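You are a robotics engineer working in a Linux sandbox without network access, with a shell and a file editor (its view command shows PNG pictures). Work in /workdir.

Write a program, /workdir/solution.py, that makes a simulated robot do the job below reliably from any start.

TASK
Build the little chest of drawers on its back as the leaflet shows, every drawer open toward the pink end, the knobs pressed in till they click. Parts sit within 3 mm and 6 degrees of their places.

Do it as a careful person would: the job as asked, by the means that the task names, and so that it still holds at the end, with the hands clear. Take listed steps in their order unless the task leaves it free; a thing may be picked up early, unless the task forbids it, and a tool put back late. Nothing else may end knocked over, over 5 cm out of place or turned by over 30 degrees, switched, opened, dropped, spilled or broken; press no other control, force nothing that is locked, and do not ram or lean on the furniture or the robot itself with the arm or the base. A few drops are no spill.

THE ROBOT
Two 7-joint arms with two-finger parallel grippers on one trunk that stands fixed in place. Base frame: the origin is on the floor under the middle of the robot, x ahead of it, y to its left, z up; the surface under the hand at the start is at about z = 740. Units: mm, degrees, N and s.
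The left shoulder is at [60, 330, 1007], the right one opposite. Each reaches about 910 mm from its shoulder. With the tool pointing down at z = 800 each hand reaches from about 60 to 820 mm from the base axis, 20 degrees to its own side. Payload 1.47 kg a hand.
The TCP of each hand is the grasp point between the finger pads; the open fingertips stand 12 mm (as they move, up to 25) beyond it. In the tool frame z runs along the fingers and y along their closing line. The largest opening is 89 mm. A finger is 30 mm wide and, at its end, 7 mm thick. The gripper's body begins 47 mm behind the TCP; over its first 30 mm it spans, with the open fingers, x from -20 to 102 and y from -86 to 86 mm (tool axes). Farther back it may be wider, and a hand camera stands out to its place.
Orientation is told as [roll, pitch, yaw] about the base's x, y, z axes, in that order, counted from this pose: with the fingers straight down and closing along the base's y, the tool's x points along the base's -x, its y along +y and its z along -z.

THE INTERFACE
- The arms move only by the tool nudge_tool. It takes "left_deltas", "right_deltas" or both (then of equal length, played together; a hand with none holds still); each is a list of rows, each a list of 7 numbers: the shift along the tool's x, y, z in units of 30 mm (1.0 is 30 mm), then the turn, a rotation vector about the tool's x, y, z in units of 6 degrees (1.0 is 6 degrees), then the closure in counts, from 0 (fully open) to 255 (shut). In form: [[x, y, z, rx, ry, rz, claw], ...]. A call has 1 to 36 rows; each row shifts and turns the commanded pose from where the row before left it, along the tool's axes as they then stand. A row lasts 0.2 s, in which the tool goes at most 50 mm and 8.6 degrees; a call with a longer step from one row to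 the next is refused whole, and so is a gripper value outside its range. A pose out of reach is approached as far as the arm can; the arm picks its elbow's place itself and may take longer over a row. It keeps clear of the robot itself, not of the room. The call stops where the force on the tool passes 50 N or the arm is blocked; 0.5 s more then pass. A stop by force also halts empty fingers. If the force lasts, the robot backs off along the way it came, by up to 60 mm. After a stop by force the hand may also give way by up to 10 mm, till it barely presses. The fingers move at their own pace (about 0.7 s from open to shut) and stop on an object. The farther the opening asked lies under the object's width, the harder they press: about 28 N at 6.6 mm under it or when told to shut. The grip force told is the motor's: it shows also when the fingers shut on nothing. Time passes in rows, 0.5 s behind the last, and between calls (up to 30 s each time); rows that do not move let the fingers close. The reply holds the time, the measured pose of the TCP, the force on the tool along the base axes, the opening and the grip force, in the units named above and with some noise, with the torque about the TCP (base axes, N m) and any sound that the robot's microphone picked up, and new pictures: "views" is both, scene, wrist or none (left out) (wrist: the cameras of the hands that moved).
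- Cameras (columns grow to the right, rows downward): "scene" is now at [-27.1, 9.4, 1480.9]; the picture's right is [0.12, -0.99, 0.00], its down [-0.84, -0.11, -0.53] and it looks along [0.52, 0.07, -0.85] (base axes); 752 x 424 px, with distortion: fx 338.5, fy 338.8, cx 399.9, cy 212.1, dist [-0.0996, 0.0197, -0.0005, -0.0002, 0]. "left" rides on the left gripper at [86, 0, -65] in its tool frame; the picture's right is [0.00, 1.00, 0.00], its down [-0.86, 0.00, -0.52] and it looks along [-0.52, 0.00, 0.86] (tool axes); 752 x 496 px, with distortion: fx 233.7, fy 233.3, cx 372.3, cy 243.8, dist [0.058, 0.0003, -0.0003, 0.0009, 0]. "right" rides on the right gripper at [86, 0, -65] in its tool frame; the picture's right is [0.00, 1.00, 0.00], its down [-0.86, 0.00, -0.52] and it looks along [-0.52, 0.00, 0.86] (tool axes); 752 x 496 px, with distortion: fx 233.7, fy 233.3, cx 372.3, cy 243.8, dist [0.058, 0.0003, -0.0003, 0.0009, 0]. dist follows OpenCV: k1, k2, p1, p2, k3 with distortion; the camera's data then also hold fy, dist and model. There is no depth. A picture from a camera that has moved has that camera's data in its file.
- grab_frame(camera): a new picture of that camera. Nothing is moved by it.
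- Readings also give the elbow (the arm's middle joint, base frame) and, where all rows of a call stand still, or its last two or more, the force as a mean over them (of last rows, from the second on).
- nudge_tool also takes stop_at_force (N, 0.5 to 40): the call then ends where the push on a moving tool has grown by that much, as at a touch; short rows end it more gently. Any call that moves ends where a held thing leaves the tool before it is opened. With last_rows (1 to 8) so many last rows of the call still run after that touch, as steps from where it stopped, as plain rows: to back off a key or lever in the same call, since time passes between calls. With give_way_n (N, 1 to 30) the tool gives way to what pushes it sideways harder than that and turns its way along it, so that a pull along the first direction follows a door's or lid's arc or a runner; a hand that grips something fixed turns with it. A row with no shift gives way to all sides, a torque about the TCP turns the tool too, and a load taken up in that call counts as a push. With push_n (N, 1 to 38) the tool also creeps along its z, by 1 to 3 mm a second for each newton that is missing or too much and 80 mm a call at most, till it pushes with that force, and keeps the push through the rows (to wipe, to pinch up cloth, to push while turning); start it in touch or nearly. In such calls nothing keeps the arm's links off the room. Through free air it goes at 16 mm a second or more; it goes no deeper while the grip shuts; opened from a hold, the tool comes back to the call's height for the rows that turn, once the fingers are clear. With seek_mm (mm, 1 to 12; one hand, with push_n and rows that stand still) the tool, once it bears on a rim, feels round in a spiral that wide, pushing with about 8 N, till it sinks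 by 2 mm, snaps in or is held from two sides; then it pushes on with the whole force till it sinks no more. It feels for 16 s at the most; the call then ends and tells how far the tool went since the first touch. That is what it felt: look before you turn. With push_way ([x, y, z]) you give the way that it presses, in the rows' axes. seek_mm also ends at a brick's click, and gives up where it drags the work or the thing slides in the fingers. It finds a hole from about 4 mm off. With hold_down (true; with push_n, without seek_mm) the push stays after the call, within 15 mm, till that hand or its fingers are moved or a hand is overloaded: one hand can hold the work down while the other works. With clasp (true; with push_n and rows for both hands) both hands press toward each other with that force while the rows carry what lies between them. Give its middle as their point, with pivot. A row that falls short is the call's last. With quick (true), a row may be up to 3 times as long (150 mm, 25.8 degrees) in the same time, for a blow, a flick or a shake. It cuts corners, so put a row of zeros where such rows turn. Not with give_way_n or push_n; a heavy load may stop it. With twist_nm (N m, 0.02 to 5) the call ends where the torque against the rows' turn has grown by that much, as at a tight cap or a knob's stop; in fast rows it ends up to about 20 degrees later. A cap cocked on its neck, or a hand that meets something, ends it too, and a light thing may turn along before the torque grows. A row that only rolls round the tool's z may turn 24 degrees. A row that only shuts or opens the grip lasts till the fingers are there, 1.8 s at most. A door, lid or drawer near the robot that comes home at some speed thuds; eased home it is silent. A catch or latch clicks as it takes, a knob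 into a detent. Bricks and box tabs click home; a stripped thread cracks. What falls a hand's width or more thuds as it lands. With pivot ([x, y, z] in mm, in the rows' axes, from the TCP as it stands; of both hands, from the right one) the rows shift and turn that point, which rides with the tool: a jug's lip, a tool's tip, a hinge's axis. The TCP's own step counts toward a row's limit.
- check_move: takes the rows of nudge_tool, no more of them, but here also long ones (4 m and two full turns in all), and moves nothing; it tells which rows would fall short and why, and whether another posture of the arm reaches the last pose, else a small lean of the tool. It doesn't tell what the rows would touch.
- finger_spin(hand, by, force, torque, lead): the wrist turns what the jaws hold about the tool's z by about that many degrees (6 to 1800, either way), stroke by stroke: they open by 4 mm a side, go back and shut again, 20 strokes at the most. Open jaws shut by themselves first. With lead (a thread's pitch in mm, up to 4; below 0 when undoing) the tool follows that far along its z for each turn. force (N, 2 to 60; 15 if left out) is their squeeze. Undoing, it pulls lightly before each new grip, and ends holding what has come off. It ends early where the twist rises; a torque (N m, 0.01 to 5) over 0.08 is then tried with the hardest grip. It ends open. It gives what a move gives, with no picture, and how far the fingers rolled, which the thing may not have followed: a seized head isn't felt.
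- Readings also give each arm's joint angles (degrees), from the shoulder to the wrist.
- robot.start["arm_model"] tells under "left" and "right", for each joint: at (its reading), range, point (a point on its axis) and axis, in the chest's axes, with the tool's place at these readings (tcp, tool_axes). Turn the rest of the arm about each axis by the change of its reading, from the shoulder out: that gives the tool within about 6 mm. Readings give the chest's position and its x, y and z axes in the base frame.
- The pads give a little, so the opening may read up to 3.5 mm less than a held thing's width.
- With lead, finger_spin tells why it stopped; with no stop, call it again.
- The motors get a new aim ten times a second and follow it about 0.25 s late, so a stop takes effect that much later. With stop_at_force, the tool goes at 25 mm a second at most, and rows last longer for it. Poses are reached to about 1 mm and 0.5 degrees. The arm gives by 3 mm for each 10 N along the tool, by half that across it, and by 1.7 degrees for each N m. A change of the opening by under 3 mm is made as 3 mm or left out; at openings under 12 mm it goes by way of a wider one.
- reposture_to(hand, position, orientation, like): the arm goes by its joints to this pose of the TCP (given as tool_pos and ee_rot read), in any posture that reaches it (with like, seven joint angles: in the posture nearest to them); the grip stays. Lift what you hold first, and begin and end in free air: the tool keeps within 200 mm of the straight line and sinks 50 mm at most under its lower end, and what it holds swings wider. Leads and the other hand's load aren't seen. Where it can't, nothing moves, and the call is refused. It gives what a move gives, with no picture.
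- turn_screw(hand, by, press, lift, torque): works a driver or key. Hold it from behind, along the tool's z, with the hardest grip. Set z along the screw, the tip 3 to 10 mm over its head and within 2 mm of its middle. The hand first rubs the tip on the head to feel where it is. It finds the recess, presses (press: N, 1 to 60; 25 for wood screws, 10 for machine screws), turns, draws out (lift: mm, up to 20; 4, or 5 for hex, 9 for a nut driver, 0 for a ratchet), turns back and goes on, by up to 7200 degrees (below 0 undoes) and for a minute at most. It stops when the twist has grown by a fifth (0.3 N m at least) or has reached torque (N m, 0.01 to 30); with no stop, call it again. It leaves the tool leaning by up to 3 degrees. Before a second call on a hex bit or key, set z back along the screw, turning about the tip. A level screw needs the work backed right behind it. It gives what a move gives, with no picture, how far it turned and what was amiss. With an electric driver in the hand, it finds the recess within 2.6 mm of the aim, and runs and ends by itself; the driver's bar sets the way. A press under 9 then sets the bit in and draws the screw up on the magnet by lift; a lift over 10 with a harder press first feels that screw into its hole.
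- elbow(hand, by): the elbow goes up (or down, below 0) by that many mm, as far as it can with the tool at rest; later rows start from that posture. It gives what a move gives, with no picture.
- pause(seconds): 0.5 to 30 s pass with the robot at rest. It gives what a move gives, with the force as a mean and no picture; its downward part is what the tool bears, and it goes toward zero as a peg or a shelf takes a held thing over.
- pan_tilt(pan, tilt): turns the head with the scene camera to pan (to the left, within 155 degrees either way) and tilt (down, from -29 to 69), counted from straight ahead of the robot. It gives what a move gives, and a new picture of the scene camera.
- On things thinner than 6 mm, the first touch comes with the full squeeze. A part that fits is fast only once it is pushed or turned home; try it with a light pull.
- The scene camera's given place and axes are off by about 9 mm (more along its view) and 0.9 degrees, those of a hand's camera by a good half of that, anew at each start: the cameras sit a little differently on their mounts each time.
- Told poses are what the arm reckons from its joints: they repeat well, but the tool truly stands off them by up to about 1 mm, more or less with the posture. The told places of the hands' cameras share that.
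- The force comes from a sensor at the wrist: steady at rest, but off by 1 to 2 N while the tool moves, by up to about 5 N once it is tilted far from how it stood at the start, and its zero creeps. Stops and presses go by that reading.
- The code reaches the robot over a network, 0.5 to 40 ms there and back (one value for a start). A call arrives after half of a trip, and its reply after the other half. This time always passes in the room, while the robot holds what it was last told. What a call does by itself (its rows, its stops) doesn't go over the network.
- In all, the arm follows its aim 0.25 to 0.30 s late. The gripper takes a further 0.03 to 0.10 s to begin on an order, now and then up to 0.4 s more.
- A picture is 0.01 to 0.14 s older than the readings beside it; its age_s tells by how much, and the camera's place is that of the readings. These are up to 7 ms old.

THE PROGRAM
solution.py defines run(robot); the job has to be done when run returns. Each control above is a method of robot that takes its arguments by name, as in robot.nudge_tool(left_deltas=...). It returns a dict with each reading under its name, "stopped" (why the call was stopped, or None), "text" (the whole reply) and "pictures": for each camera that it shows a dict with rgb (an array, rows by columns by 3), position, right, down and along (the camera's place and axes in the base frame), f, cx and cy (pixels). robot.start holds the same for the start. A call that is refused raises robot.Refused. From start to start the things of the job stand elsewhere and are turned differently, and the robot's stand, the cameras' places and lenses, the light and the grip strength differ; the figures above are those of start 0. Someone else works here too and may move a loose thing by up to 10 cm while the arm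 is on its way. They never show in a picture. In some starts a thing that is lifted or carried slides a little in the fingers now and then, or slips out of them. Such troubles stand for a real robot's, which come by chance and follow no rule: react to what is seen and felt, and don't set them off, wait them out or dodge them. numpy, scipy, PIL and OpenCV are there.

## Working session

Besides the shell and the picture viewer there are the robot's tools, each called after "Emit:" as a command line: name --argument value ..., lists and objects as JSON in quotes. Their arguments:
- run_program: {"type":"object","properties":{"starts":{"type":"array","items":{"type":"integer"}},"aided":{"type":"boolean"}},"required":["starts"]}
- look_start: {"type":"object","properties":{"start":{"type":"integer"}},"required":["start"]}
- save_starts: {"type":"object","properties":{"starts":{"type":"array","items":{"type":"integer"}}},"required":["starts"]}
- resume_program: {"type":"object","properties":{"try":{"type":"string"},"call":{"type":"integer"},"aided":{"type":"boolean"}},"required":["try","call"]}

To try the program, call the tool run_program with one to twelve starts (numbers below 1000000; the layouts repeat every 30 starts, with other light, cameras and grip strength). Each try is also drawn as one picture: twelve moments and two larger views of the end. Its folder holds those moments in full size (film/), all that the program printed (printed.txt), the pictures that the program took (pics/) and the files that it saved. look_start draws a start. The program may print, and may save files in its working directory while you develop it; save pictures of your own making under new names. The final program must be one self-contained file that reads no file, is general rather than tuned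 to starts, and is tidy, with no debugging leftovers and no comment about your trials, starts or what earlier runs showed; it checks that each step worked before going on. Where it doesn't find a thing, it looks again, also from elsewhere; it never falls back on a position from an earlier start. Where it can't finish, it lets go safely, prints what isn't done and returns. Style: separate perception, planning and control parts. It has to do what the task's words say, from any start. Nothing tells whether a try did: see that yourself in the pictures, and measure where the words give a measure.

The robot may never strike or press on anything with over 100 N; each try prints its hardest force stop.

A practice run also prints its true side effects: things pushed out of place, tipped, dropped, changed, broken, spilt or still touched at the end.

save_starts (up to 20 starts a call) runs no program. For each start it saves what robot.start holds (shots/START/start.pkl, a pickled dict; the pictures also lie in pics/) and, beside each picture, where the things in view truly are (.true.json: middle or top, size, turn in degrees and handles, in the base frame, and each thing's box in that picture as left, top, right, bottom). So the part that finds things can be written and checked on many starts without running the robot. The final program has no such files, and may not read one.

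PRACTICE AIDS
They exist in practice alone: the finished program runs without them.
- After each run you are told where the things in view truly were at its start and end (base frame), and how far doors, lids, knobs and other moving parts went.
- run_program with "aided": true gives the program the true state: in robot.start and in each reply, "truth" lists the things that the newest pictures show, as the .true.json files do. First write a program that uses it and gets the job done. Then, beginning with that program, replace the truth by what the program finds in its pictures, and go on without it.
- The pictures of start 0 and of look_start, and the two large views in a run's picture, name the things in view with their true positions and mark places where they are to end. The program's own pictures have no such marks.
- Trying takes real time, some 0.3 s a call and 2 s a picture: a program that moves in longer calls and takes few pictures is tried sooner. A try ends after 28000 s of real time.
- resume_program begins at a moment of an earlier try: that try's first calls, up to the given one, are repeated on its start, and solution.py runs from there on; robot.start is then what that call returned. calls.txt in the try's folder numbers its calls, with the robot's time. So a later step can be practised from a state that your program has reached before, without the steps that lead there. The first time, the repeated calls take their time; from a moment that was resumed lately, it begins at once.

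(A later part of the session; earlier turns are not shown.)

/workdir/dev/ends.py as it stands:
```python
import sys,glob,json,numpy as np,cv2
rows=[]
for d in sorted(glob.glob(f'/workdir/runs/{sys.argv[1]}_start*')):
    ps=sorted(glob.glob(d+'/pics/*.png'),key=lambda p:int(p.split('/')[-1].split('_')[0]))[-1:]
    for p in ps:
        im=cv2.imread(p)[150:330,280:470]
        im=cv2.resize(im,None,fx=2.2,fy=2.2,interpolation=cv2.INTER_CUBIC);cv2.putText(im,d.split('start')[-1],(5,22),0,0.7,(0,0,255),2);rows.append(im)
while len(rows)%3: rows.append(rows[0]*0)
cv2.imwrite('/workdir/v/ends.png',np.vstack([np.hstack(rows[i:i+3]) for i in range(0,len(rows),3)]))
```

View /workdir/v/ends.png

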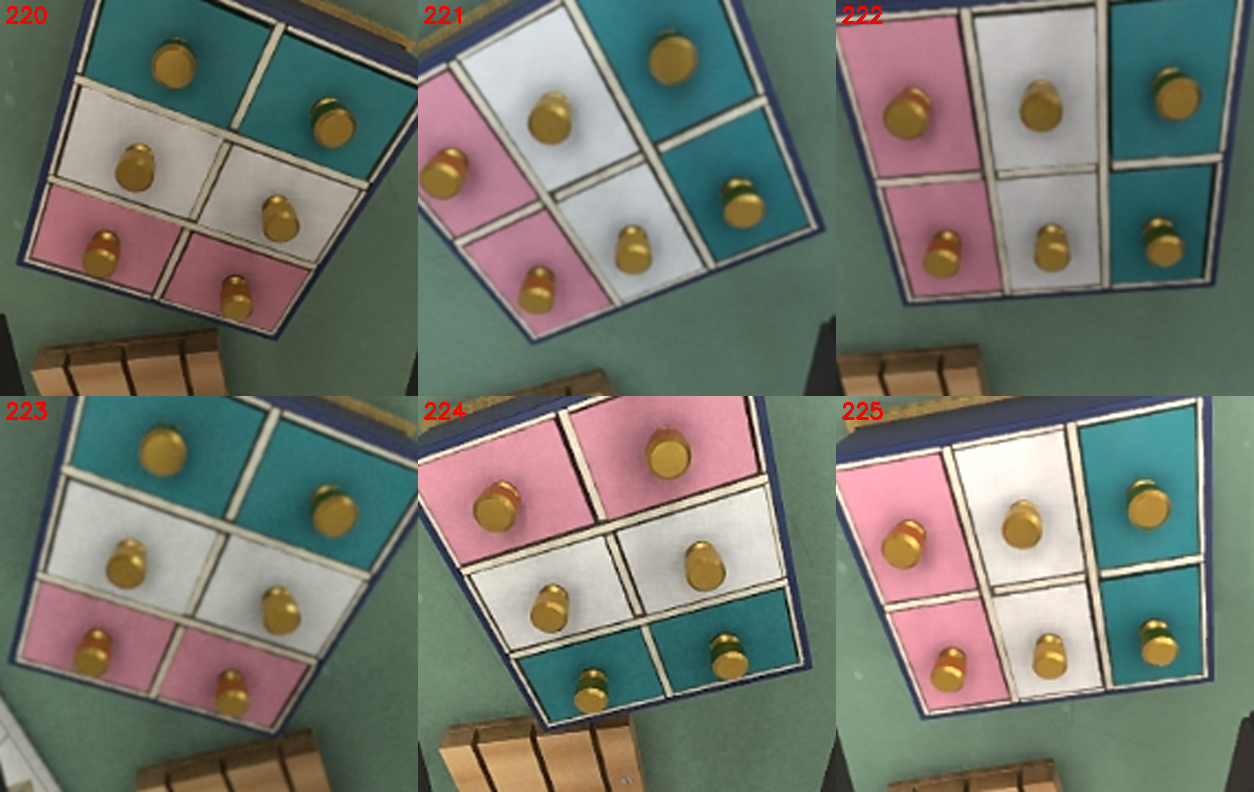

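Emit:
run_program --starts '[226,227,228,229,230,231]'

```text
start 226: the program ran to its end; ended at 1219 s after 724 calls; force stops 0; side effects: none; picture: runs/085_start226/film.png
truly, at the start (base frame, mm): gold chest back middle [512.0, 178.0, 748.0], turned 76.0 degrees; blue chest sleeve middle [319.0, 246.0, 770.0], turned -60.0 degrees; two-slot divider middle [489.0, 350.0, 776.0], turned -90.0 degrees; one-slot divider middle [526.0, 350.0, 776.0], turned -90.0 degrees; one-slot divider middle [562.0, 350.0, 776.0], turned -90.0 degrees; pink little drawer middle [328.0, -127.0, 770.0], turned -170.0 degrees; pink little drawer middle [480.0, 29.0, 770.0], turned -75.0 degrees; white little drawer middle [289.0, -229.0, 770.0], turned -32.0 degrees; white little drawer middle [293.0, 7.0, 770.0], turned -96.0 degrees; teal little drawer middle [250.0, -138.0, 770.0], turned -174.0 degrees; teal little drawer middle [398.0, -7.0, 770.0], turned -45.0 degrees; drawer knob middle [303.0, 119.0, 747.0], turned 5.0 degrees; drawer knob middle [452.0, -91.0, 747.0], turned -177.0 degrees; drawer knob middle [597.0, -67.0, 747.0], turned 153.0 degrees; drawer knob middle [433.0, -127.0, 747.0], turned -43.0 degrees; drawer knob middle [588.0, -192.0, 747.0], turned 13.0 degrees
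truly, at the end (base frame, mm): gold chest back middle [516.0, 180.0, 748.0], turned 76.0 degrees; blue chest sleeve middle [516.0, 180.0, 773.0], turned -104.0 degrees; two-slot divider middle [516.0, 180.0, 773.0], turned -14.0 degrees; one-slot divider middle [537.0, 175.0, 773.0], turned 76.0 degrees; one-slot divider middle [495.0, 185.0, 773.0], turned -104.0 degrees; pink little drawer middle [566.0, 199.0, 773.0], turned 76.0 degrees; pink little drawer middle [551.0, 140.0, 773.0], turned 76.0 degrees; white little drawer middle [524.0, 208.0, 773.0], turned 76.0 degrees; white little drawer middle [509.0, 152.0, 773.0], turned 76.0 degrees; teal little drawer middle [480.0, 218.0, 773.0], turned 76.0 degrees; teal little drawer middle [468.0, 160.0, 773.0], turned 76.0 degrees; drawer knob middle [524.0, 208.0, 808.0], turned 166.0 degrees; drawer knob middle [468.0, 160.0, 808.0], turned -58.0 degrees; drawer knob middle [509.0, 152.0, 808.0], turned -72.0 degrees; drawer knob middle [480.0, 218.0, 808.0], turned -179.0 degrees; drawer knob middle [551.0, 140.0, 808.0], turned -73.0 degrees
Setback: the knob does not find its hole
The chest is built.

start 227: the program ran to its end; ended at 1390 s after 746 calls; force stops 0; side effects: none; picture: runs/085_start227/film.png
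truly, at the start (base frame, mm): gold chest back middle [425.0, 114.0, 748.0], turned -12.0 degrees; blue chest sleeve middle [366.0, 368.0, 770.0], turned -172.0 degrees; two-slot divider middle [539.0, 300.0, 776.0], turned -90.0 degrees; one-slot divider middle [576.0, 300.0, 776.0], turned -90.0 degrees; one-slot divider middle [612.0, 300.0, 776.0], turned -90.0 degrees; pink little drawer middle [295.0, -112.0, 770.0], turned -124.0 degrees; pink little drawer middle [510.0, -16.0, 770.0], turned -105.0 degrees; white little drawer middle [325.0, -19.0, 770.0], turned -17.0 degrees; white little drawer middle [409.0, -22.0, 770.0], turned -78.0 degrees; teal little drawer middle [487.0, -104.0, 770.0], turned -87.0 degrees; teal little drawer middle [458.0, -216.0, 770.0], turned 64.0 degrees; drawer knob middle [631.0, 144.0, 747.0], turned 133.0 degrees; drawer knob middle [537.0, -255.0, 747.0], turned 143.0 degrees; drawer knob middle [630.0, -107.0, 747.0], turned -51.0 degrees; drawer knob middle [654.0, -193.0, 747.0], turned 26.0 degrees; drawer knob middle [437.0, -119.0, 747.0], turned 0.0 degrees
truly, at the end (base frame, mm): gold chest back middle [426.0, 114.0, 748.0], turned -11.0 degrees; blue chest sleeve middle [426.0, 115.0, 773.0], turned 169.0 degrees; two-slot divider middle [426.0, 115.0, 773.0], turned 79.0 degrees; one-slot divider middle [430.0, 136.0, 773.0], turned 168.0 degrees; one-slot divider middle [421.0, 94.0, 773.0], turned 169.0 degrees; pink little drawer middle [464.0, 151.0, 773.0], turned 168.0 degrees; pink little drawer middle [405.0, 163.0, 773.0], turned 169.0 degrees; white little drawer middle [397.0, 121.0, 773.0], turned 169.0 degrees; white little drawer middle [456.0, 109.0, 773.0], turned 169.0 degrees;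 teal little drawer middle [446.0, 66.0, 773.0], turned 169.0 degrees; teal little drawer middle [388.0, 79.0, 773.0], turned 169.0 degrees; drawer knob middle [446.0, 66.0, 808.0], turned -107.0 degrees; drawer knob middle [456.0, 109.0, 808.0], turned -51.0 degrees; drawer knob middle [397.0, 121.0, 808.0], turned -109.0 degrees; drawer knob middle [405.0, 163.0, 808.0], turned -176.0 degrees; drawer knob middle [388.0, 79.0, 808.0], turned 122.0 degrees
Setback: the left hand was stopped: stopped in row 5 (left hand): the held thing left the tool; the commanded pose is now the measured one
Setback: the right arm was stopped on its way: stopped (right hand): the held thing left the tool; the commanded pose is now the measured one
Setback: the left hand was stopped: stopped in row 4 (left hand): the held thing left the tool; the commanded pose is now the measured one
Setback: the knob does not lie as expected
Setback: the knob does not lie as expected
The chest is built.

start 228: the program ran to its end; ended at 996 s after 573 calls; force stops 0; side effects: none; picture: runs/085_start228/film.png
truly, at the start (base frame, mm): gold chest back middle [396.0, 205.0, 748.0], turned 176.0 degrees; blue chest sleeve middle [359.0, 417.0, 770.0], turned -149.0 degrees; two-slot divider middle [489.0, 400.0, 776.0], turned -90.0 degrees; one-slot divider middle [526.0, 400.0, 776.0], turned -90.0 degrees; one-slot divider middle [562.0, 400.0, 776.0], turned -90.0 degrees; pink little drawer middle [260.0, 85.0, 770.0], turned 140.0 degrees; pink little drawer middle [411.0, 52.0, 770.0], turned -92.0 degrees; white little drawer middle [351.0, 31.0, 770.0], turned -96.0 degrees; white little drawer middle [434.0, -38.0, 770.0], turned -87.0 degrees; teal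 little drawer middle [351.0, -124.0, 770.0], turned -168.0 degrees; teal little drawer middle [476.0, -159.0, 770.0], turned -90.0 degrees; drawer knob middle [628.0, -111.0, 747.0], turned -173.0 degrees; drawer knob middle [597.0, -201.0, 747.0], turned -1.0 degrees; drawer knob middle [478.0, 25.0, 747.0], turned 34.0 degrees; drawer knob middle [424.0, -138.0, 747.0], turned 7.0 degrees; drawer knob middle [551.0, 177.0, 747.0], turned 105.0 degrees
truly, at the end (base frame, mm): gold chest back middle [398.0, 204.0, 748.0], turned 177.0 degrees; blue chest sleeve middle [397.0, 204.0, 773.0], turned 177.0 degrees; two-slot divider middle [398.0, 204.0, 773.0], turned -93.0 degrees; one-slot divider middle [397.0, 183.0, 773.0], turned -3.0 degrees; one-slot divider middle [399.0, 226.0, 773.0], turned 177.0 degrees; pink little drawer middle [370.0, 249.0, 773.0], turned 177.0 degrees; pink little drawer middle [430.0, 246.0, 773.0], turned 177.0 degrees; white little drawer middle [428.0, 203.0, 773.0], turned 177.0 degrees; white little drawer middle [367.0, 206.0, 773.0], turned 177.0 degrees; teal little drawer middle [425.0, 159.0, 773.0], turned 177.0 degrees; teal little drawer middle [366.0, 163.0, 773.0], turned 176.0 degrees; drawer knob middle [370.0, 249.0, 808.0], turned -153.0 degrees; drawer knob middle [367.0, 206.0, 808.0], turned -168.0 degrees; drawer knob middle [430.0, 246.0, 808.0], turned 56.0 degrees; drawer knob middle [425.0, 159.0, 808.0], turned -78.0 degrees; drawer knob middle [428.0, 203.0, 808.0], turned -61.0 degrees
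Setback: the white drawer does not lie as expected
The chest is built.

start 229: the program ran to its end; ended at 1319 s after 748 calls; force stops 0; side effects: none; picture: runs/085_start229/film.png
truly, at the start (base frame, mm): gold chest back middle [550.0, 180.0, 748.0], turned 4.0 degrees; blue chest sleeve middle [433.0, 365.0, 770.0], turned -27.0 degrees; two-slot divider middle [589.0, 350.0, 776.0], turned -90.0 degrees; one-slot divider middle [626.0, 350.0, 776.0], turned -90.0 degrees; one-slot divider middle [662.0, 350.0, 776.0], turned -90.0 degrees; pink little drawer middle [451.0, 36.0, 770.0], turned 53.0 degrees; pink little drawer middle [520.0, 15.0, 770.0], turned -94.0 degrees; white little drawer middle [504.0, -154.0, 770.0], turned -95.0 degrees; white little drawer middle [588.0, -26.0, 770.0], turned 162.0 degrees; teal little drawer middle [378.0, -56.0, 770.0], turned 70.0 degrees; teal little drawer middle [590.0, -134.0, 770.0], turned -122.0 degrees; drawer knob middle [699.0, 237.0, 747.0], turned 68.0 degrees; drawer knob middle [584.0, 53.0, 747.0], turned -19.0 degrees; drawer knob middle [691.0, 85.0, 747.0], turned -174.0 degrees; drawer knob middle [666.0, 122.0, 747.0], turned -71.0 degrees; drawer knob middle [696.0, 180.0, 747.0], turned 63.0 degrees
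truly, at the end (base frame, mm): gold chest back middle [555.0, 181.0, 748.0], turned 5.0 degrees; blue chest sleeve middle [555.0, 181.0, 773.0], turned 5.0 degrees; two-slot divider middle [555.0, 180.0, 773.0], turned -85.0 degrees; one-slot divider middle [557.0, 159.0, 773.0], turned -175.0 degrees; one-slot divider middle [554.0, 202.0, 773.0], turned -175.0 degrees; pink little drawer middle [530.0, 135.0, 773.0], turned 4.0 degrees; pink little drawer middle [588.0, 140.0, 773.0], turned 5.0 degrees; white little drawer middle [526.0, 178.0, 773.0], turned 5.0 degrees; white little drawer middle [585.0, 183.0, 773.0], turned 5.0 degrees; teal little drawer middle [581.0, 227.0, 773.0], turned 5.0 degrees; teal little drawer middle [522.0, 220.0, 773.0], turned 5.0 degrees; drawer knob middle [588.0, 140.0, 808.0], turned -90.0 degrees; drawer knob middle [581.0, 227.0, 808.0], turned -155.0 degrees; drawer knob middle [522.0, 220.0, 808.0], turned 160.0 degrees; drawer knob middle [530.0, 135.0, 808.0], turned 174.0 degrees; drawer knob middle [585.0, 183.0, 808.0], turned -92.0 degrees
Setback: the white drawer does not lie as expected
Setback: the knob does not find its hole
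The chest is built.

start 230: the program ran to its end; ended at 1018 s after 580 calls; force stops 0; side effects: none; picture: runs/085_start230/film.png
truly, at the start (base frame, mm): gold chest back middle [420.0, 208.0, 748.0], turned -107.0 degrees; blue chest sleeve middle [345.0, 409.0, 770.0], turned 84.0 degrees; two-slot divider middle [489.0, 400.0, 776.0], turned -90.0 degrees; one-slot divider middle [526.0, 400.0, 776.0], turned -90.0 degrees; one-slot divider middle [562.0, 400.0, 776.0], turned -90.0 degrees; pink little drawer middle [287.0, 68.0, 770.0], turned -129.0 degrees; pink little drawer middle [481.0, 63.0, 770.0], turned -26.0 degrees; white little drawer middle [319.0, -15.0, 770.0], turned -110.0 degrees; white little drawer middle [403.0, 1.0, 770.0], turned -105.0 degrees; teal little drawer middle [286.0, -117.0, 770.0], turned -110.0 degrees; teal little drawer middle [467.0, -100.0, 770.0], turned -90.0 degrees; drawer knob middle [364.0, -98.0, 747.0], turned 152.0 degrees; drawer knob middle [514.0, -92.0, 747.0], turned 70.0 degrees; drawer knob middle [564.0, 309.0, 747.0], turned 116.0 degrees; drawer knob middle [564.0, 199.0, 747.0], turned 17.0 degrees; drawer knob middle [433.0, -159.0, 747.0], turned -9.0 degrees
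truly, at the end (base frame, mm): gold chest back middle [422.0, 208.0, 748.0], turned -107.0 degrees; blue chest sleeve middle [422.0, 207.0, 773.0], turned 73.0 degrees; two-slot divider middle [423.0, 207.0, 773.0], turned -17.0 degrees; one-slot divider middle [402.0, 213.0, 773.0], turned -107.0 degrees; one-slot divider middle [443.0, 201.0, 773.0], turned 73.0 degrees; pink little drawer middle [472.0, 222.0, 773.0], turned 73.0 degrees; pink little drawer middle [455.0, 165.0, 773.0], turned 73.0 degrees; white little drawer middle [431.0, 236.0, 773.0], turned 73.0 degrees; white little drawer middle [413.0, 179.0, 773.0], turned 73.0 degrees; teal little drawer middle [390.0, 248.0, 773.0], turned 72.0 degrees; teal little drawer middle [374.0, 191.0, 773.0], turned 73.0 degrees; drawer knob middle [390.0, 248.0, 808.0], turned -152.0 degrees; drawer knob middle [455.0, 165.0, 808.0], turned -66.0 degrees; drawer knob middle [472.0, 222.0, 808.0], turned -78.0 degrees; drawer knob middle [413.0, 179.0, 808.0], turned -77.0 degrees; drawer knob middle [374.0, 191.0, 808.0], turned -65.0 degrees
Setback: the knob does not find its hole
The chest is built.

start 231: the program ran to its end; ended at 985 s after 558 calls; force stops 0; side effects: none; picture: runs/085_start231/film.png
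truly, at the start (base frame, mm): gold chest back middle [583.0, 211.0, 748.0], turned -95.0 degrees; blue chest sleeve middle [449.0, 386.0, 770.0], turned 62.0 degrees; two-slot divider middle [589.0, 400.0, 776.0], turned -90.0 degrees; one-slot divider middle [626.0, 400.0, 776.0], turned -90.0 degrees; one-slot divider middle [662.0, 400.0, 776.0], turned -90.0 degrees; pink little drawer middle [410.0, 103.0, 770.0], turned -20.0 degrees; pink little drawer middle [500.0, 66.0, 770.0], turned -104.0 degrees; white little drawer middle [425.0, -4.0, 770.0], turned 9.0 degrees; white little drawer middle [550.0, -40.0, 770.0], turned -31.0 degrees; teal little drawer middle [453.0, -119.0, 770.0], turned -109.0 degrees; teal little drawer middle [517.0, -111.0, 770.0], turned -91.0 degrees; drawer knob middle [765.0, -33.0, 747.0], turned -178.0 degrees; drawer knob middle [468.0, -185.0, 747.0], turned 17.0 degrees; drawer knob middle [592.0, 73.0, 747.0], turned -141.0 degrees; drawer knob middle [713.0, -97.0, 747.0], turned -13.0 degrees; drawer knob middle [683.0, -196.0, 747.0], turned -12.0 degrees
truly, at the end (base frame, mm): gold chest back middle [588.0, 210.0, 748.0], turned -95.0 degrees; blue chest sleeve middle [589.0, 210.0, 773.0], turned 85.0 degrees; two-slot divider middle [589.0, 210.0, 773.0], turned 175.0 degrees; one-slot divider middle [610.0, 208.0, 773.0], turned 85.0 degrees; one-slot divider middle [567.0, 211.0, 773.0], turned -95.0 degrees; pink little drawer middle [629.0, 176.0, 773.0], turned 85.0 degrees; pink little drawer middle [635.0, 236.0, 773.0], turned 85.0 degrees; white little drawer middle [587.0, 180.0, 773.0], turned 85.0 degrees; white little drawer middle [592.0, 239.0, 773.0], turned 85.0 degrees; teal little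 drawer middle [549.0, 243.0, 773.0], turned 86.0 degrees; teal little drawer middle [543.0, 184.0, 773.0], turned 86.0 degrees; drawer knob middle [587.0, 180.0, 808.0], turned -24.0 degrees; drawer knob middle [635.0, 236.0, 808.0], turned -92.0 degrees; drawer knob middle [629.0, 176.0, 808.0], turned -109.0 degrees; drawer knob middle [549.0, 243.0, 808.0], turned 178.0 degrees; drawer knob middle [543.0, 184.0, 808.0], turned -62.0 degrees
The chest is built.
```

```bash
cd /workdir && python3 dev/ends.py 085
```

```text
(no output)
```

View /workdir/v/ends.png

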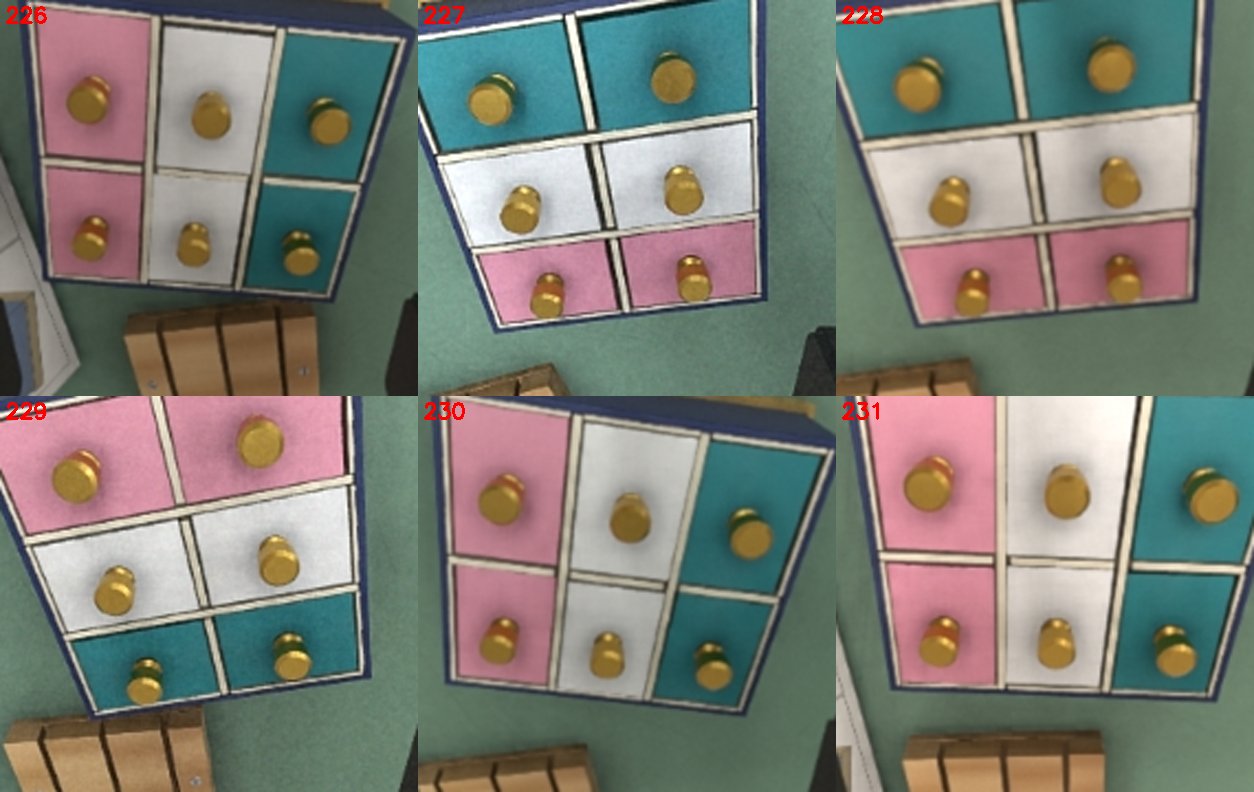

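Emit:
run_program --starts '[232,233,234,235,239,249]'

```text
start 232: the program ran to its end; ended at 1550 s after 881 calls; force stops 0; side effects: none; picture: runs/086_start232/film.png
truly, at the start (base frame, mm): gold chest back middle [539.0, 203.0, 748.0], turned 102.0 degrees; blue chest sleeve middle [454.0, 377.0, 770.0], turned 177.0 degrees; two-slot divider middle [589.0, 400.0, 776.0], turned -90.0 degrees; one-slot divider middle [626.0, 400.0, 776.0], turned -90.0 degrees; one-slot divider middle [662.0, 400.0, 776.0], turned -90.0 degrees; pink little drawer middle [374.0, 106.0, 770.0], turned 109.0 degrees; pink little drawer middle [461.0, 60.0, 770.0], turned -63.0 degrees; white little drawer middle [395.0, -26.0, 770.0], turned -68.0 degrees; white little drawer middle [514.0, -38.0, 770.0], turned -99.0 degrees; teal little drawer middle [475.0, -135.0, 770.0], turned -73.0 degrees; teal little drawer middle [598.0, -27.0, 770.0], turned -113.0 degrees; drawer knob middle [784.0, -79.0, 747.0], turned 10.0 degrees; drawer knob middle [682.0, 212.0, 747.0], turned 174.0 degrees; drawer knob middle [615.0, 33.0, 747.0], turned -72.0 degrees; drawer knob middle [661.0, 271.0, 747.0], turned 117.0 degrees; drawer knob middle [592.0, -146.0, 747.0], turned -12.0 degrees
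truly, at the end (base frame, mm): gold chest back middle [543.0, 202.0, 748.0], turned 101.0 degrees; blue chest sleeve middle [543.0, 202.0, 773.0], turned -80.0 degrees; two-slot divider middle [543.0, 202.0, 773.0], turned 10.0 degrees; one-slot divider middle [565.0, 206.0, 773.0], turned -80.0 degrees; one-slot divider middle [522.0, 198.0, 773.0], turned -80.0 degrees; pink little drawer middle [581.0, 239.0, 773.0], turned 101.0 degrees; pink little drawer middle [591.0, 180.0, 773.0], turned 100.0 degrees; white little drawer middle [549.0, 172.0, 773.0], turned 100.0 degrees; white little drawer middle [538.0, 231.0, 773.0], turned 101.0 degrees; teal little drawer middle [497.0, 224.0, 773.0], turned 100.0 degrees; teal little drawer middle [507.0, 166.0, 773.0], turned 100.0 degrees; drawer knob middle [497.0, 224.0, 808.0], turned -152.0 degrees; drawer knob middle [549.0, 172.0, 808.0], turned -74.0 degrees; drawer knob middle [591.0, 180.0, 808.0], turned -74.0 degrees; drawer knob middle [581.0, 239.0, 808.0], turned -66.0 degrees; drawer knob middle [507.0, 166.0, 808.0], turned 142.0 degrees
Setback: the sleeve slipped out
Setback: the left arm was stopped on its way: stopped (left hand): the held thing left the tool; the commanded pose is now the measured one
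Setback: the left arm was stopped on its way: stopped (left hand): the held thing left the tool; the commanded pose is now the measured one
Setback: the knob does not find its hole
The chest is built.

start 233: the program ran to its end; ended at 904 s after 504 calls; force stops 0; side effects: none; picture: runs/086_start233/film.png
truly, at the start (base frame, mm): gold chest back middle [451.0, 122.0, 748.0], turned 61.0 degrees; blue chest sleeve middle [328.0, 342.0, 770.0], turned 64.0 degrees; two-slot divider middle [489.0, 300.0, 776.0], turned -90.0 degrees; one-slot divider middle [526.0, 300.0, 776.0], turned -90.0 degrees; one-slot divider middle [562.0, 300.0, 776.0], turned -90.0 degrees; pink little drawer middle [305.0, 81.0, 770.0], turned -87.0 degrees; pink little drawer middle [413.0, -26.0, 770.0], turned -112.0 degrees; white little drawer middle [298.0, -70.0, 770.0], turned -79.0 degrees; white little drawer middle [423.0, -115.0, 770.0], turned -143.0 degrees; teal little drawer middle [266.0, -164.0, 770.0], turned -124.0 degrees; teal little drawer middle [366.0, -223.0, 770.0], turned -61.0 degrees; drawer knob middle [469.0, -209.0, 747.0], turned -65.0 degrees; drawer knob middle [490.0, -86.0, 747.0], turned 154.0 degrees; drawer knob middle [594.0, 28.0, 747.0], turned -75.0 degrees; drawer knob middle [508.0, -191.0, 747.0], turned 37.0 degrees; drawer knob middle [352.0, -12.0, 747.0], turned 91.0 degrees
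truly, at the end (base frame, mm): gold chest back middle [452.0, 122.0, 748.0], turned 61.0 degrees; blue chest sleeve middle [452.0, 122.0, 773.0], turned 61.0 degrees; two-slot divider middle [452.0, 122.0, 773.0], turned -29.0 degrees; one-slot divider middle [433.0, 132.0, 773.0], turned -119.0 degrees; one-slot divider middle [470.0, 111.0, 773.0], turned -119.0 degrees; pink little drawer middle [475.0, 74.0, 773.0], turned 60.0 degrees; pink little drawer middle [504.0, 126.0, 773.0], turned 61.0 degrees; white little drawer middle [467.0, 148.0, 773.0], turned 61.0 degrees; white little drawer middle [437.0, 96.0, 773.0], turned 61.0 degrees; teal little drawer middle [428.0, 168.0, 773.0], turned 61.0 degrees; teal little drawer middle [399.0, 116.0, 773.0], turned 61.0 degrees; drawer knob middle [428.0, 168.0, 808.0], turned -179.0 degrees; drawer knob middle [475.0, 74.0, 808.0], turned -103.0 degrees; drawer knob middle [437.0, 96.0, 808.0], turned -87.0 degrees; drawer knob middle [504.0, 126.0, 808.0], turned -87.0 degrees; drawer knob middle [399.0, 116.0, 808.0], turned -73.0 degrees
The chest is built.

start 234: the program ran to its end; ended at 1087 s after 623 calls; force stops 0; side effects: none; picture: runs/086_start234/film.png
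truly, at the start (base frame, mm): gold chest back middle [540.0, 118.0, 748.0], turned -18.0 degrees; blue chest sleeve middle [464.0, 305.0, 770.0], turned 167.0 degrees; two-slot divider middle [589.0, 300.0, 776.0], turned -90.0 degrees; one-slot divider middle [626.0, 300.0, 776.0], turned -90.0 degrees; one-slot divider middle [662.0, 300.0, 776.0], turned -90.0 degrees; pink little drawer middle [360.0, 26.0, 770.0], turned -94.0 degrees; pink little drawer middle [435.0, -17.0, 770.0], turned -86.0 degrees; white little drawer middle [526.0, -27.0, 770.0], turned -3.0 degrees; white little drawer middle [529.0, -131.0, 770.0], turned -106.0 degrees; teal little drawer middle [392.0, -171.0, 770.0], turned 135.0 degrees; teal little drawer middle [479.0, -213.0, 770.0], turned -72.0 degrees; drawer knob middle [593.0, -160.0, 747.0], turned 156.0 degrees; drawer knob middle [586.0, -210.0, 747.0], turned 139.0 degrees; drawer knob middle [613.0, -283.0, 747.0], turned -116.0 degrees; drawer knob middle [734.0, -139.0, 747.0], turned -139.0 degrees; drawer knob middle [610.0, -31.0, 747.0], turned 144.0 degrees
truly, at the end (base frame, mm): gold chest back middle [543.0, 119.0, 748.0], turned -17.0 degrees; blue chest sleeve middle [543.0, 119.0, 773.0], turned 163.0 degrees; two-slot divider middle [543.0, 120.0, 773.0], turned 73.0 degrees; one-slot divider middle [550.0, 140.0, 773.0], turned 163.0 degrees; one-slot divider middle [537.0, 99.0, 773.0], turned -17.0 degrees; pink little drawer middle [528.0, 170.0, 773.0], turned 163.0 degrees; pink little drawer middle [584.0, 153.0, 773.0], turned 163.0 degrees; white little drawer middle [515.0, 128.0, 773.0], turned 163.0 degrees; white little drawer middle [572.0, 112.0, 773.0], turned 163.0 degrees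; teal little drawer middle [559.0, 69.0, 773.0], turned 163.0 degrees; teal little drawer middle [503.0, 87.0, 773.0], turned 163.0 degrees; drawer knob middle [572.0, 112.0, 808.0], turned -127.0 degrees; drawer knob middle [528.0, 170.0, 808.0], turned 153.0 degrees; drawer knob middle [584.0, 153.0, 808.0], turned 162.0 degrees; drawer knob middle [515.0, 128.0, 808.0], turned -66.0 degrees; drawer knob middle [559.0, 69.0, 808.0], turned -96.0 degrees
The chest is built.

start 235: the program ran to its end; ended at 1018 s after 570 calls; force stops 0; side effects: none; picture: runs/086_start235/film.png
truly, at the start (base frame, mm): gold chest back middle [383.0, 123.0, 748.0], turned -113.0 degrees; blue chest sleeve middle [361.0, 359.0, 770.0], turned 7.0 degrees; two-slot divider middle [489.0, 300.0, 776.0], turned -90.0 degrees; one-slot divider middle [526.0, 300.0, 776.0], turned -90.0 degrees; one-slot divider middle [562.0, 300.0, 776.0], turned -90.0 degrees; pink little drawer middle [360.0, -45.0, 770.0], turned -100.0 degrees; pink little drawer middle [435.0, -31.0, 770.0], turned -46.0 degrees; white little drawer middle [281.0, -35.0, 770.0], turned -68.0 degrees; white little drawer middle [341.0, -127.0, 770.0], turned -103.0 degrees; teal little drawer middle [290.0, -239.0, 770.0], turned -66.0 degrees; teal little drawer middle [368.0, -222.0, 770.0], turned 30.0 degrees; drawer knob middle [594.0, -106.0, 747.0], turned -58.0 degrees; drawer knob middle [654.0, -185.0, 747.0], turned -128.0 degrees; drawer knob middle [408.0, -152.0, 747.0], turned -97.0 degrees; drawer knob middle [700.0, -182.0, 747.0], turned 125.0 degrees; drawer knob middle [472.0, -158.0, 747.0], turned -160.0 degrees
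truly, at the end (base frame, mm): gold chest back middle [385.0, 123.0, 748.0], turned -113.0 degrees; blue chest sleeve middle [386.0, 123.0, 773.0], turned 68.0 degrees; two-slot divider middle [386.0, 123.0, 773.0], turned -22.0 degrees; one-slot divider middle [406.0, 114.0, 773.0], turned -112.0 degrees; one-slot divider middle [366.0, 131.0, 773.0], turned 68.0 degrees; pink little drawer middle [415.0, 80.0, 773.0], turned 68.0 degrees; pink little drawer middle [437.0, 134.0, 773.0], turned 67.0 degrees; white little drawer middle [397.0, 150.0, 773.0], turned 68.0 degrees; white little drawer middle [375.0, 95.0, 773.0], turned 67.0 degrees; teal little drawer middle [356.0, 167.0, 773.0], turned 68.0 degrees; teal little drawer middle [335.0, 111.0, 773.0], turned 68.0 degrees; drawer knob middle [415.0, 80.0, 808.0], turned -49.0 degrees; drawer knob middle [375.0, 95.0, 808.0], turned -62.0 degrees; drawer knob middle [437.0, 134.0, 808.0], turned -78.0 degrees; drawer knob middle [335.0, 111.0, 808.0], turned -67.0 degrees; drawer knob middle [356.0, 167.0, 808.0], turned -142.0 degrees
The chest is built.

start 239: the program ran to its end; ended at 1002 s after 565 calls; force stops 0; side effects: none; picture: runs/086_start239/film.png
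truly, at the start (base frame, mm): gold chest back middle [692.0, 191.0, 748.0], turned 2.0 degrees; blue chest sleeve middle [488.0, 244.0, 770.0], turned -161.0 degrees; two-slot divider middle [639.0, 400.0, 776.0], turned -90.0 degrees; one-slot divider middle [676.0, 400.0, 776.0], turned -90.0 degrees; one-slot divider middle [712.0, 400.0, 776.0], turned -90.0 degrees; pink little drawer middle [455.0, 76.0, 770.0], turned 94.0 degrees; pink little drawer middle [535.0, 46.0, 770.0], turned -98.0 degrees; white little drawer middle [425.0, -20.0, 770.0], turned 34.0 degrees; white little drawer middle [566.0, -34.0, 770.0], turned 14.0 degrees; teal little drawer middle [470.0, -165.0, 770.0], turned 30.0 degrees; teal little drawer middle [557.0, -158.0, 770.0], turned -78.0 degrees; drawer knob middle [630.0, -12.0, 747.0], turned 120.0 degrees; drawer knob middle [596.0, 217.0, 747.0], turned 86.0 degrees; drawer knob middle [634.0, 28.0, 747.0], turned -156.0 degrees; drawer knob middle [716.0, -205.0, 747.0], turned -169.0 degrees; drawer knob middle [606.0, -84.0, 747.0], turned 2.0 degrees
truly, at the end (base frame, mm): gold chest back middle [697.0, 190.0, 748.0], turned 2.0 degrees; blue chest sleeve middle [698.0, 190.0, 773.0], turned 2.0 degrees; two-slot divider middle [697.0, 190.0, 773.0], turned 92.0 degrees; one-slot divider middle [697.0, 212.0, 773.0], turned -178.0 degrees; one-slot divider middle [698.0, 169.0, 773.0], turned 2.0 degrees; pink little drawer middle [729.0, 149.0, 773.0], turned 1.0 degrees; pink little drawer middle [670.0, 147.0, 773.0], turned 2.0 degrees; white little drawer middle [727.0, 191.0, 773.0], turned 2.0 degrees; white little drawer middle [668.0, 189.0, 773.0], turned 2.0 degrees; teal little drawer middle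 [725.0, 234.0, 773.0], turned 2.0 degrees; teal little drawer middle [667.0, 233.0, 773.0], turned 2.0 degrees; drawer knob middle [667.0, 233.0, 808.0], turned -177.0 degrees; drawer knob middle [670.0, 147.0, 808.0], turned -135.0 degrees; drawer knob middle [668.0, 189.0, 808.0], turned -101.0 degrees; drawer knob middle [729.0, 149.0, 808.0], turned -87.0 degrees; drawer knob middle [727.0, 191.0, 808.0], turned -101.0 degrees
The chest is built.

start 249: the program ran to its end; ended at 1405 s after 781 calls; force stops 0; side effects: none; picture: runs/086_start249/film.png
truly, at the start (base frame, mm): gold chest back middle [552.0, 86.0, 748.0], turned -81.0 degrees; blue chest sleeve middle [499.0, 334.0, 770.0], turned 31.0 degrees; two-slot divider middle [639.0, 300.0, 776.0], turned -90.0 degrees; one-slot divider middle [676.0, 300.0, 776.0], turned -90.0 degrees; one-slot divider middle [712.0, 300.0, 776.0], turned -90.0 degrees; pink little drawer middle [390.0, -68.0, 770.0], turned 67.0 degrees; pink little drawer middle [517.0, -40.0, 770.0], turned -92.0 degrees; white little drawer middle [462.0, -130.0, 770.0], turned -71.0 degrees; white little drawer middle [543.0, -129.0, 770.0], turned -51.0 degrees; teal little drawer middle [469.0, -231.0, 770.0], turned -108.0 degrees; teal little drawer middle [582.0, -220.0, 770.0], turned 57.0 degrees; drawer knob middle [655.0, 200.0, 747.0], turned -154.0 degrees; drawer knob middle [625.0, -88.0, 747.0], turned 130.0 degrees; drawer knob middle [617.0, -36.0, 747.0], turned -58.0 degrees; drawer knob middle [784.0, -193.0, 747.0], turned 157.0 degrees; drawer knob middle [600.0, -282.0, 747.0], turned 155.0 degrees
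truly, at the end (base frame, mm): gold chest back middle [553.0, 87.0, 748.0], turned -81.0 degrees; blue chest sleeve middle [554.0, 87.0, 773.0], turned 99.0 degrees; two-slot divider middle [554.0, 87.0, 773.0], turned 9.0 degrees; one-slot divider middle [575.0, 90.0, 773.0], turned 99.0 degrees; one-slot divider middle [533.0, 84.0, 773.0], turned -81.0 degrees; pink little drawer middle [601.0, 64.0, 773.0], turned 99.0 degrees; pink little drawer middle [592.0, 122.0, 773.0], turned 100.0 degrees; white little drawer middle [549.0, 116.0, 773.0], turned 100.0 degrees; white little drawer middle [558.0, 58.0, 773.0], turned 99.0 degrees; teal little drawer middle [508.0, 109.0, 773.0], turned 99.0 degrees; teal little drawer middle [516.0, 51.0, 773.0], turned 99.0 degrees; drawer knob middle [601.0, 64.0, 808.0], turned -110.0 degrees; drawer knob middle [558.0, 58.0, 808.0], turned -19.0 degrees; drawer knob middle [549.0, 116.0, 808.0], turned -174.0 degrees; drawer knob middle [508.0, 109.0, 808.0], turned 159.0 degrees; drawer knob middle [592.0, 122.0, 808.0], turned -147.0 degrees
truly, parts that move: brown postal box inner wall turns from 90 (shut) to 0 (open) degrees: 0 at the start, 0 to 0 on the way, 0 at the end; brown postal box right front ear turns from 90 (shut) to 0 (open) degrees: 0 at the start, 0 to 0 on the way, 0 at the end; brown postal box wall top turns from 90 (shut) to 0 (open) degrees: 0 at the start, 0 to 0 on the way, 0 at the end
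Setback: the right hand was stopped: stopped in row 4 (right hand): the held thing left the tool; the commanded pose is now the measured one
Setback: the left arm was stopped on its way: stopped (left hand): the held thing left the tool; the commanded pose is now the measured one
Setback: the right arm was stopped on its way: stopped (right hand): the held thing left the tool; the commanded pose is now the measured one
Setback: the left hand was stopped: stopped in row 4 (left hand): the held thing left the tool; the commanded pose is now the measured one
The chest is built.
```

```bash
cd /workdir && python3 dev/ends.py 086 && md5sum solution.py && for d in runs/08[2-6]_start*; do echo "$(basename $d): $(grep -c -E 'left the tool|slipped' $d/printed.txt) slips; $(grep -c 'Setback' $d/printed.txt) setbacks; $(tail -n1 $d/printed.txt)"; done; cat runs/08[2-6]_start*/printed.txt | grep Setback | sed -E 's/row [0-9]+/row N/' | sort | uniq -c | sort -rn; grep -n -E "open\(|pickle|np\.load|imread|imwrite|truth" solution.py
```

```text
c9a53fb5ec4386e4492695235eb8e2fb  solution.py
082_start206: 0 slips; 0 setbacks; The chest is built.
082_start207: 1 slips; 2 setbacks; The chest is built.
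082_start208: 0 slips; 2 setbacks; The chest is built.
082_start210: 0 slips; 1 setbacks; The chest is built.
082_start211: 0 slips; 1 setbacks; The chest is built.
082_start212: 1 slips; 1 setbacks; The chest is built.
083_start213: 1 slips; 3 setbacks; The chest is built.
083_start214: 0 slips; 1 setbacks; The chest is built.
083_start215: 0 slips; 0 setbacks; The chest is built.
083_start216: 0 slips; 2 setbacks; The chest is built.
083_start217: 1 slips; 1 setbacks; The chest is built.
083_start218: 0 slips; 0 setbacks; The chest is built.
084_start220: 0 slips; 0 setbacks; The chest is built.
084_start221: 0 slips; 0 setbacks; The chest is built.
084_start222: 0 slips; 1 setbacks; The chest is built.
084_start223: 0 slips; 5 setbacks; The chest is built.
084_start224: 0 slips; 2 setbacks; The chest is built.
084_start225: 0 slips; 0 setbacks; The chest is built.
085_start226: 0 slips; 1 setbacks; The chest is built.
085_start227: 3 slips; 5 setbacks; The chest is built.
085_start228: 0 slips; 1 setbacks; The chest is built.
085_start229: 0 slips; 2 setbacks; The chest is built.
085_start230: 0 slips; 1 setbacks; The chest is built.
085_start231: 0 slips; 0 setbacks; The chest is built.
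086_start232: 3 slips; 4 setbacks; The chest is built.
086_start233: 0 slips; 0 setbacks; The chest is built.
086_start234: 0 slips; 0 setbacks; The chest is built.
086_start235: 0 slips; 0 setbacks; The chest is built.
086_start239: 0 slips; 0 setbacks; The chest is built.
086_start249: 4 slips; 4 setbacks; The chest is built.
      7 Setback: the knob does not find its hole
      6 Setback: the knob does not lie as expected
      4 Setback: the right arm was stopped on its way: stopped (right hand): the held thing left the tool; the commanded pose is now the measured one
      4 Setback: the left hand was stopped: stopped in row N (left hand): the held thing left the tool; the commanded pose is now the measured one
      4 Setback: the left arm was stopped on its way: stopped (left hand): the held thing left the tool; the commanded pose is now the measured one
      3 Setback: the white drawer does not lie as expected
      2 Setback: the teal drawer does not lie as expected
      2 Setback: the fingers met something on their way round the knob
      2 Setback: the chest is not where it was
      1 Setback: the sleeve slipped out
      1 Setback: the sleeve does not lie as expected
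      1 Setback: the right hand was stopped: stopped in row N (right hand): the held thing left the tool; the commanded pose is now the measured one
      1 Setback: the long divider does not go in
      1 Setback: the left arm has no free way back
      1 Setback: the fingers shut to 7.6 mm on the knob
```

View /workdir/v/ends.png

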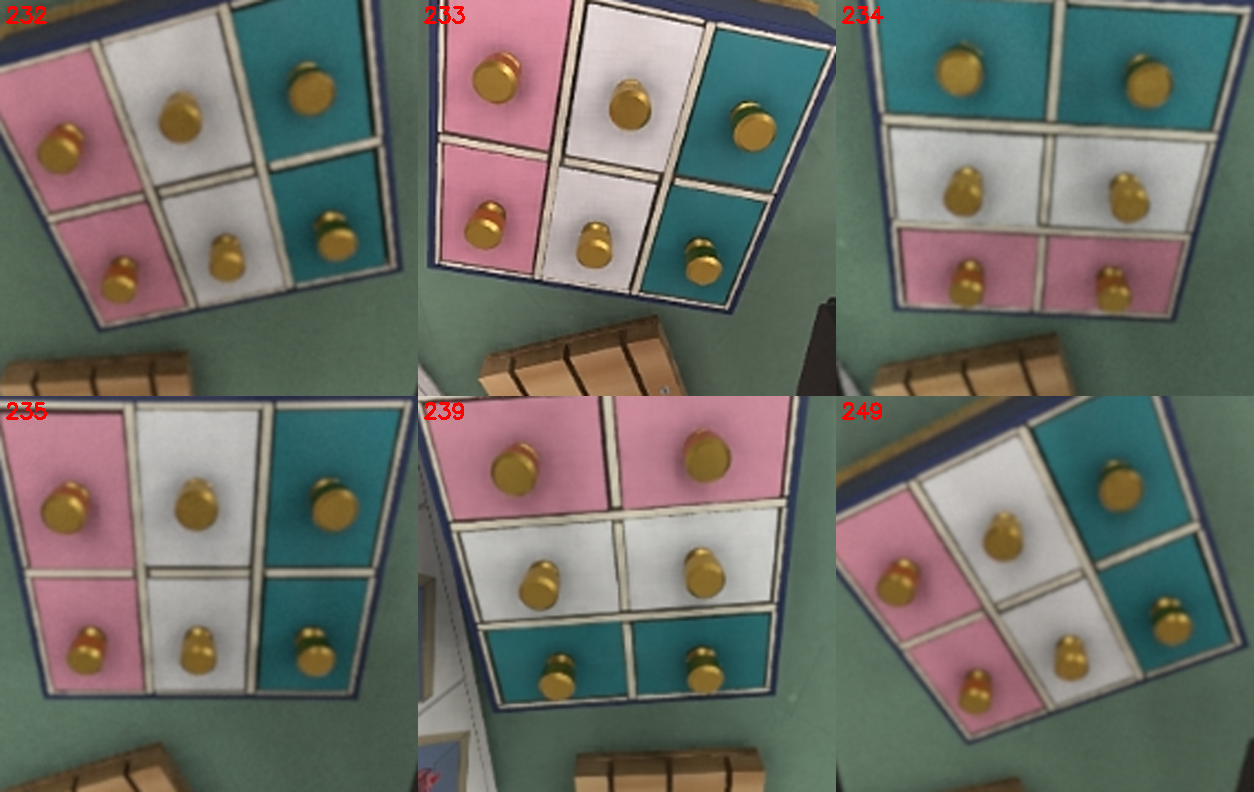

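View /workdir/runs/086_start232/film.png

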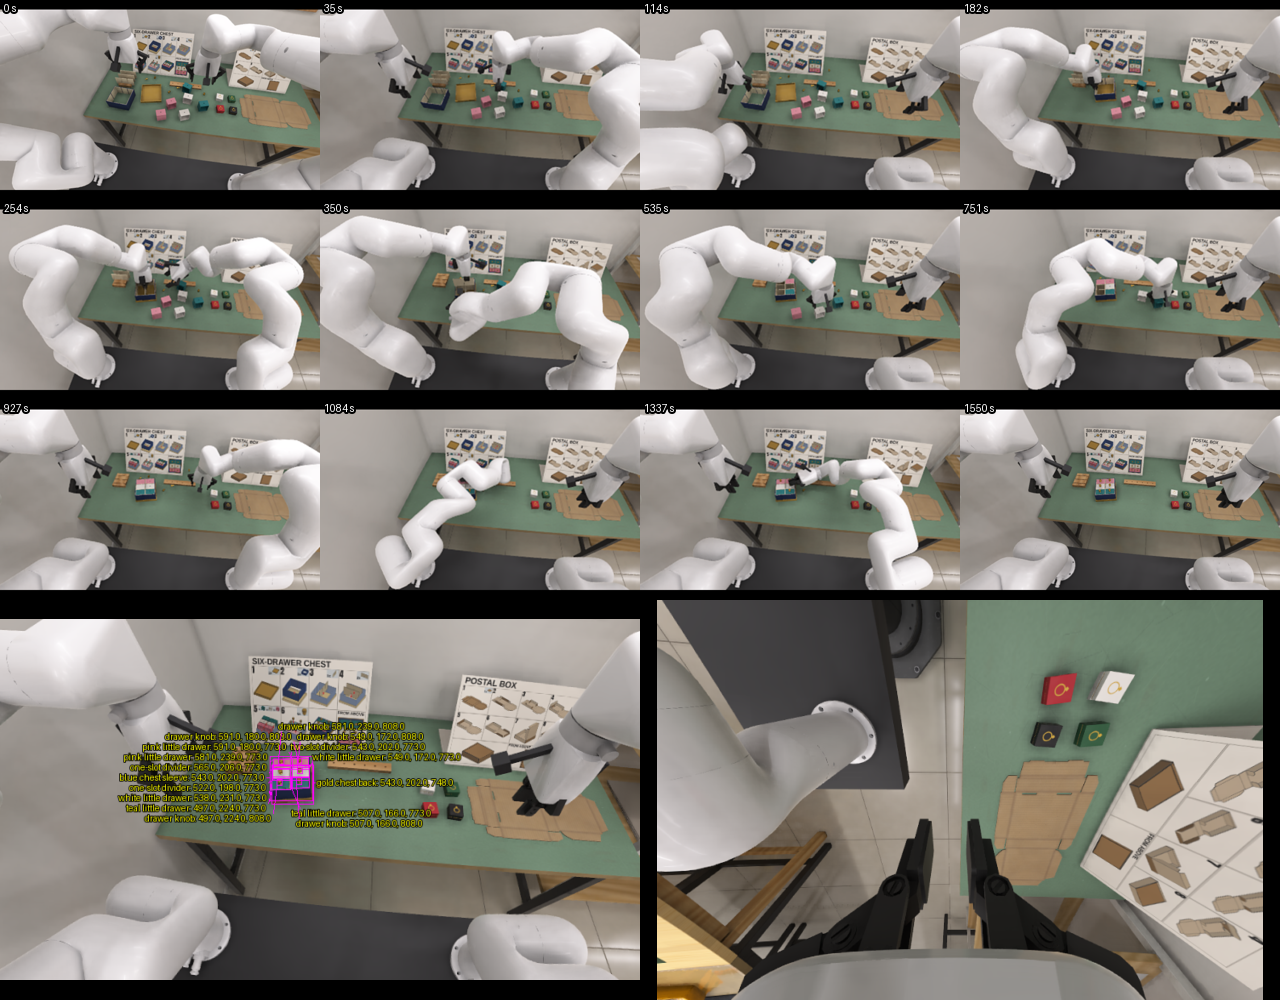

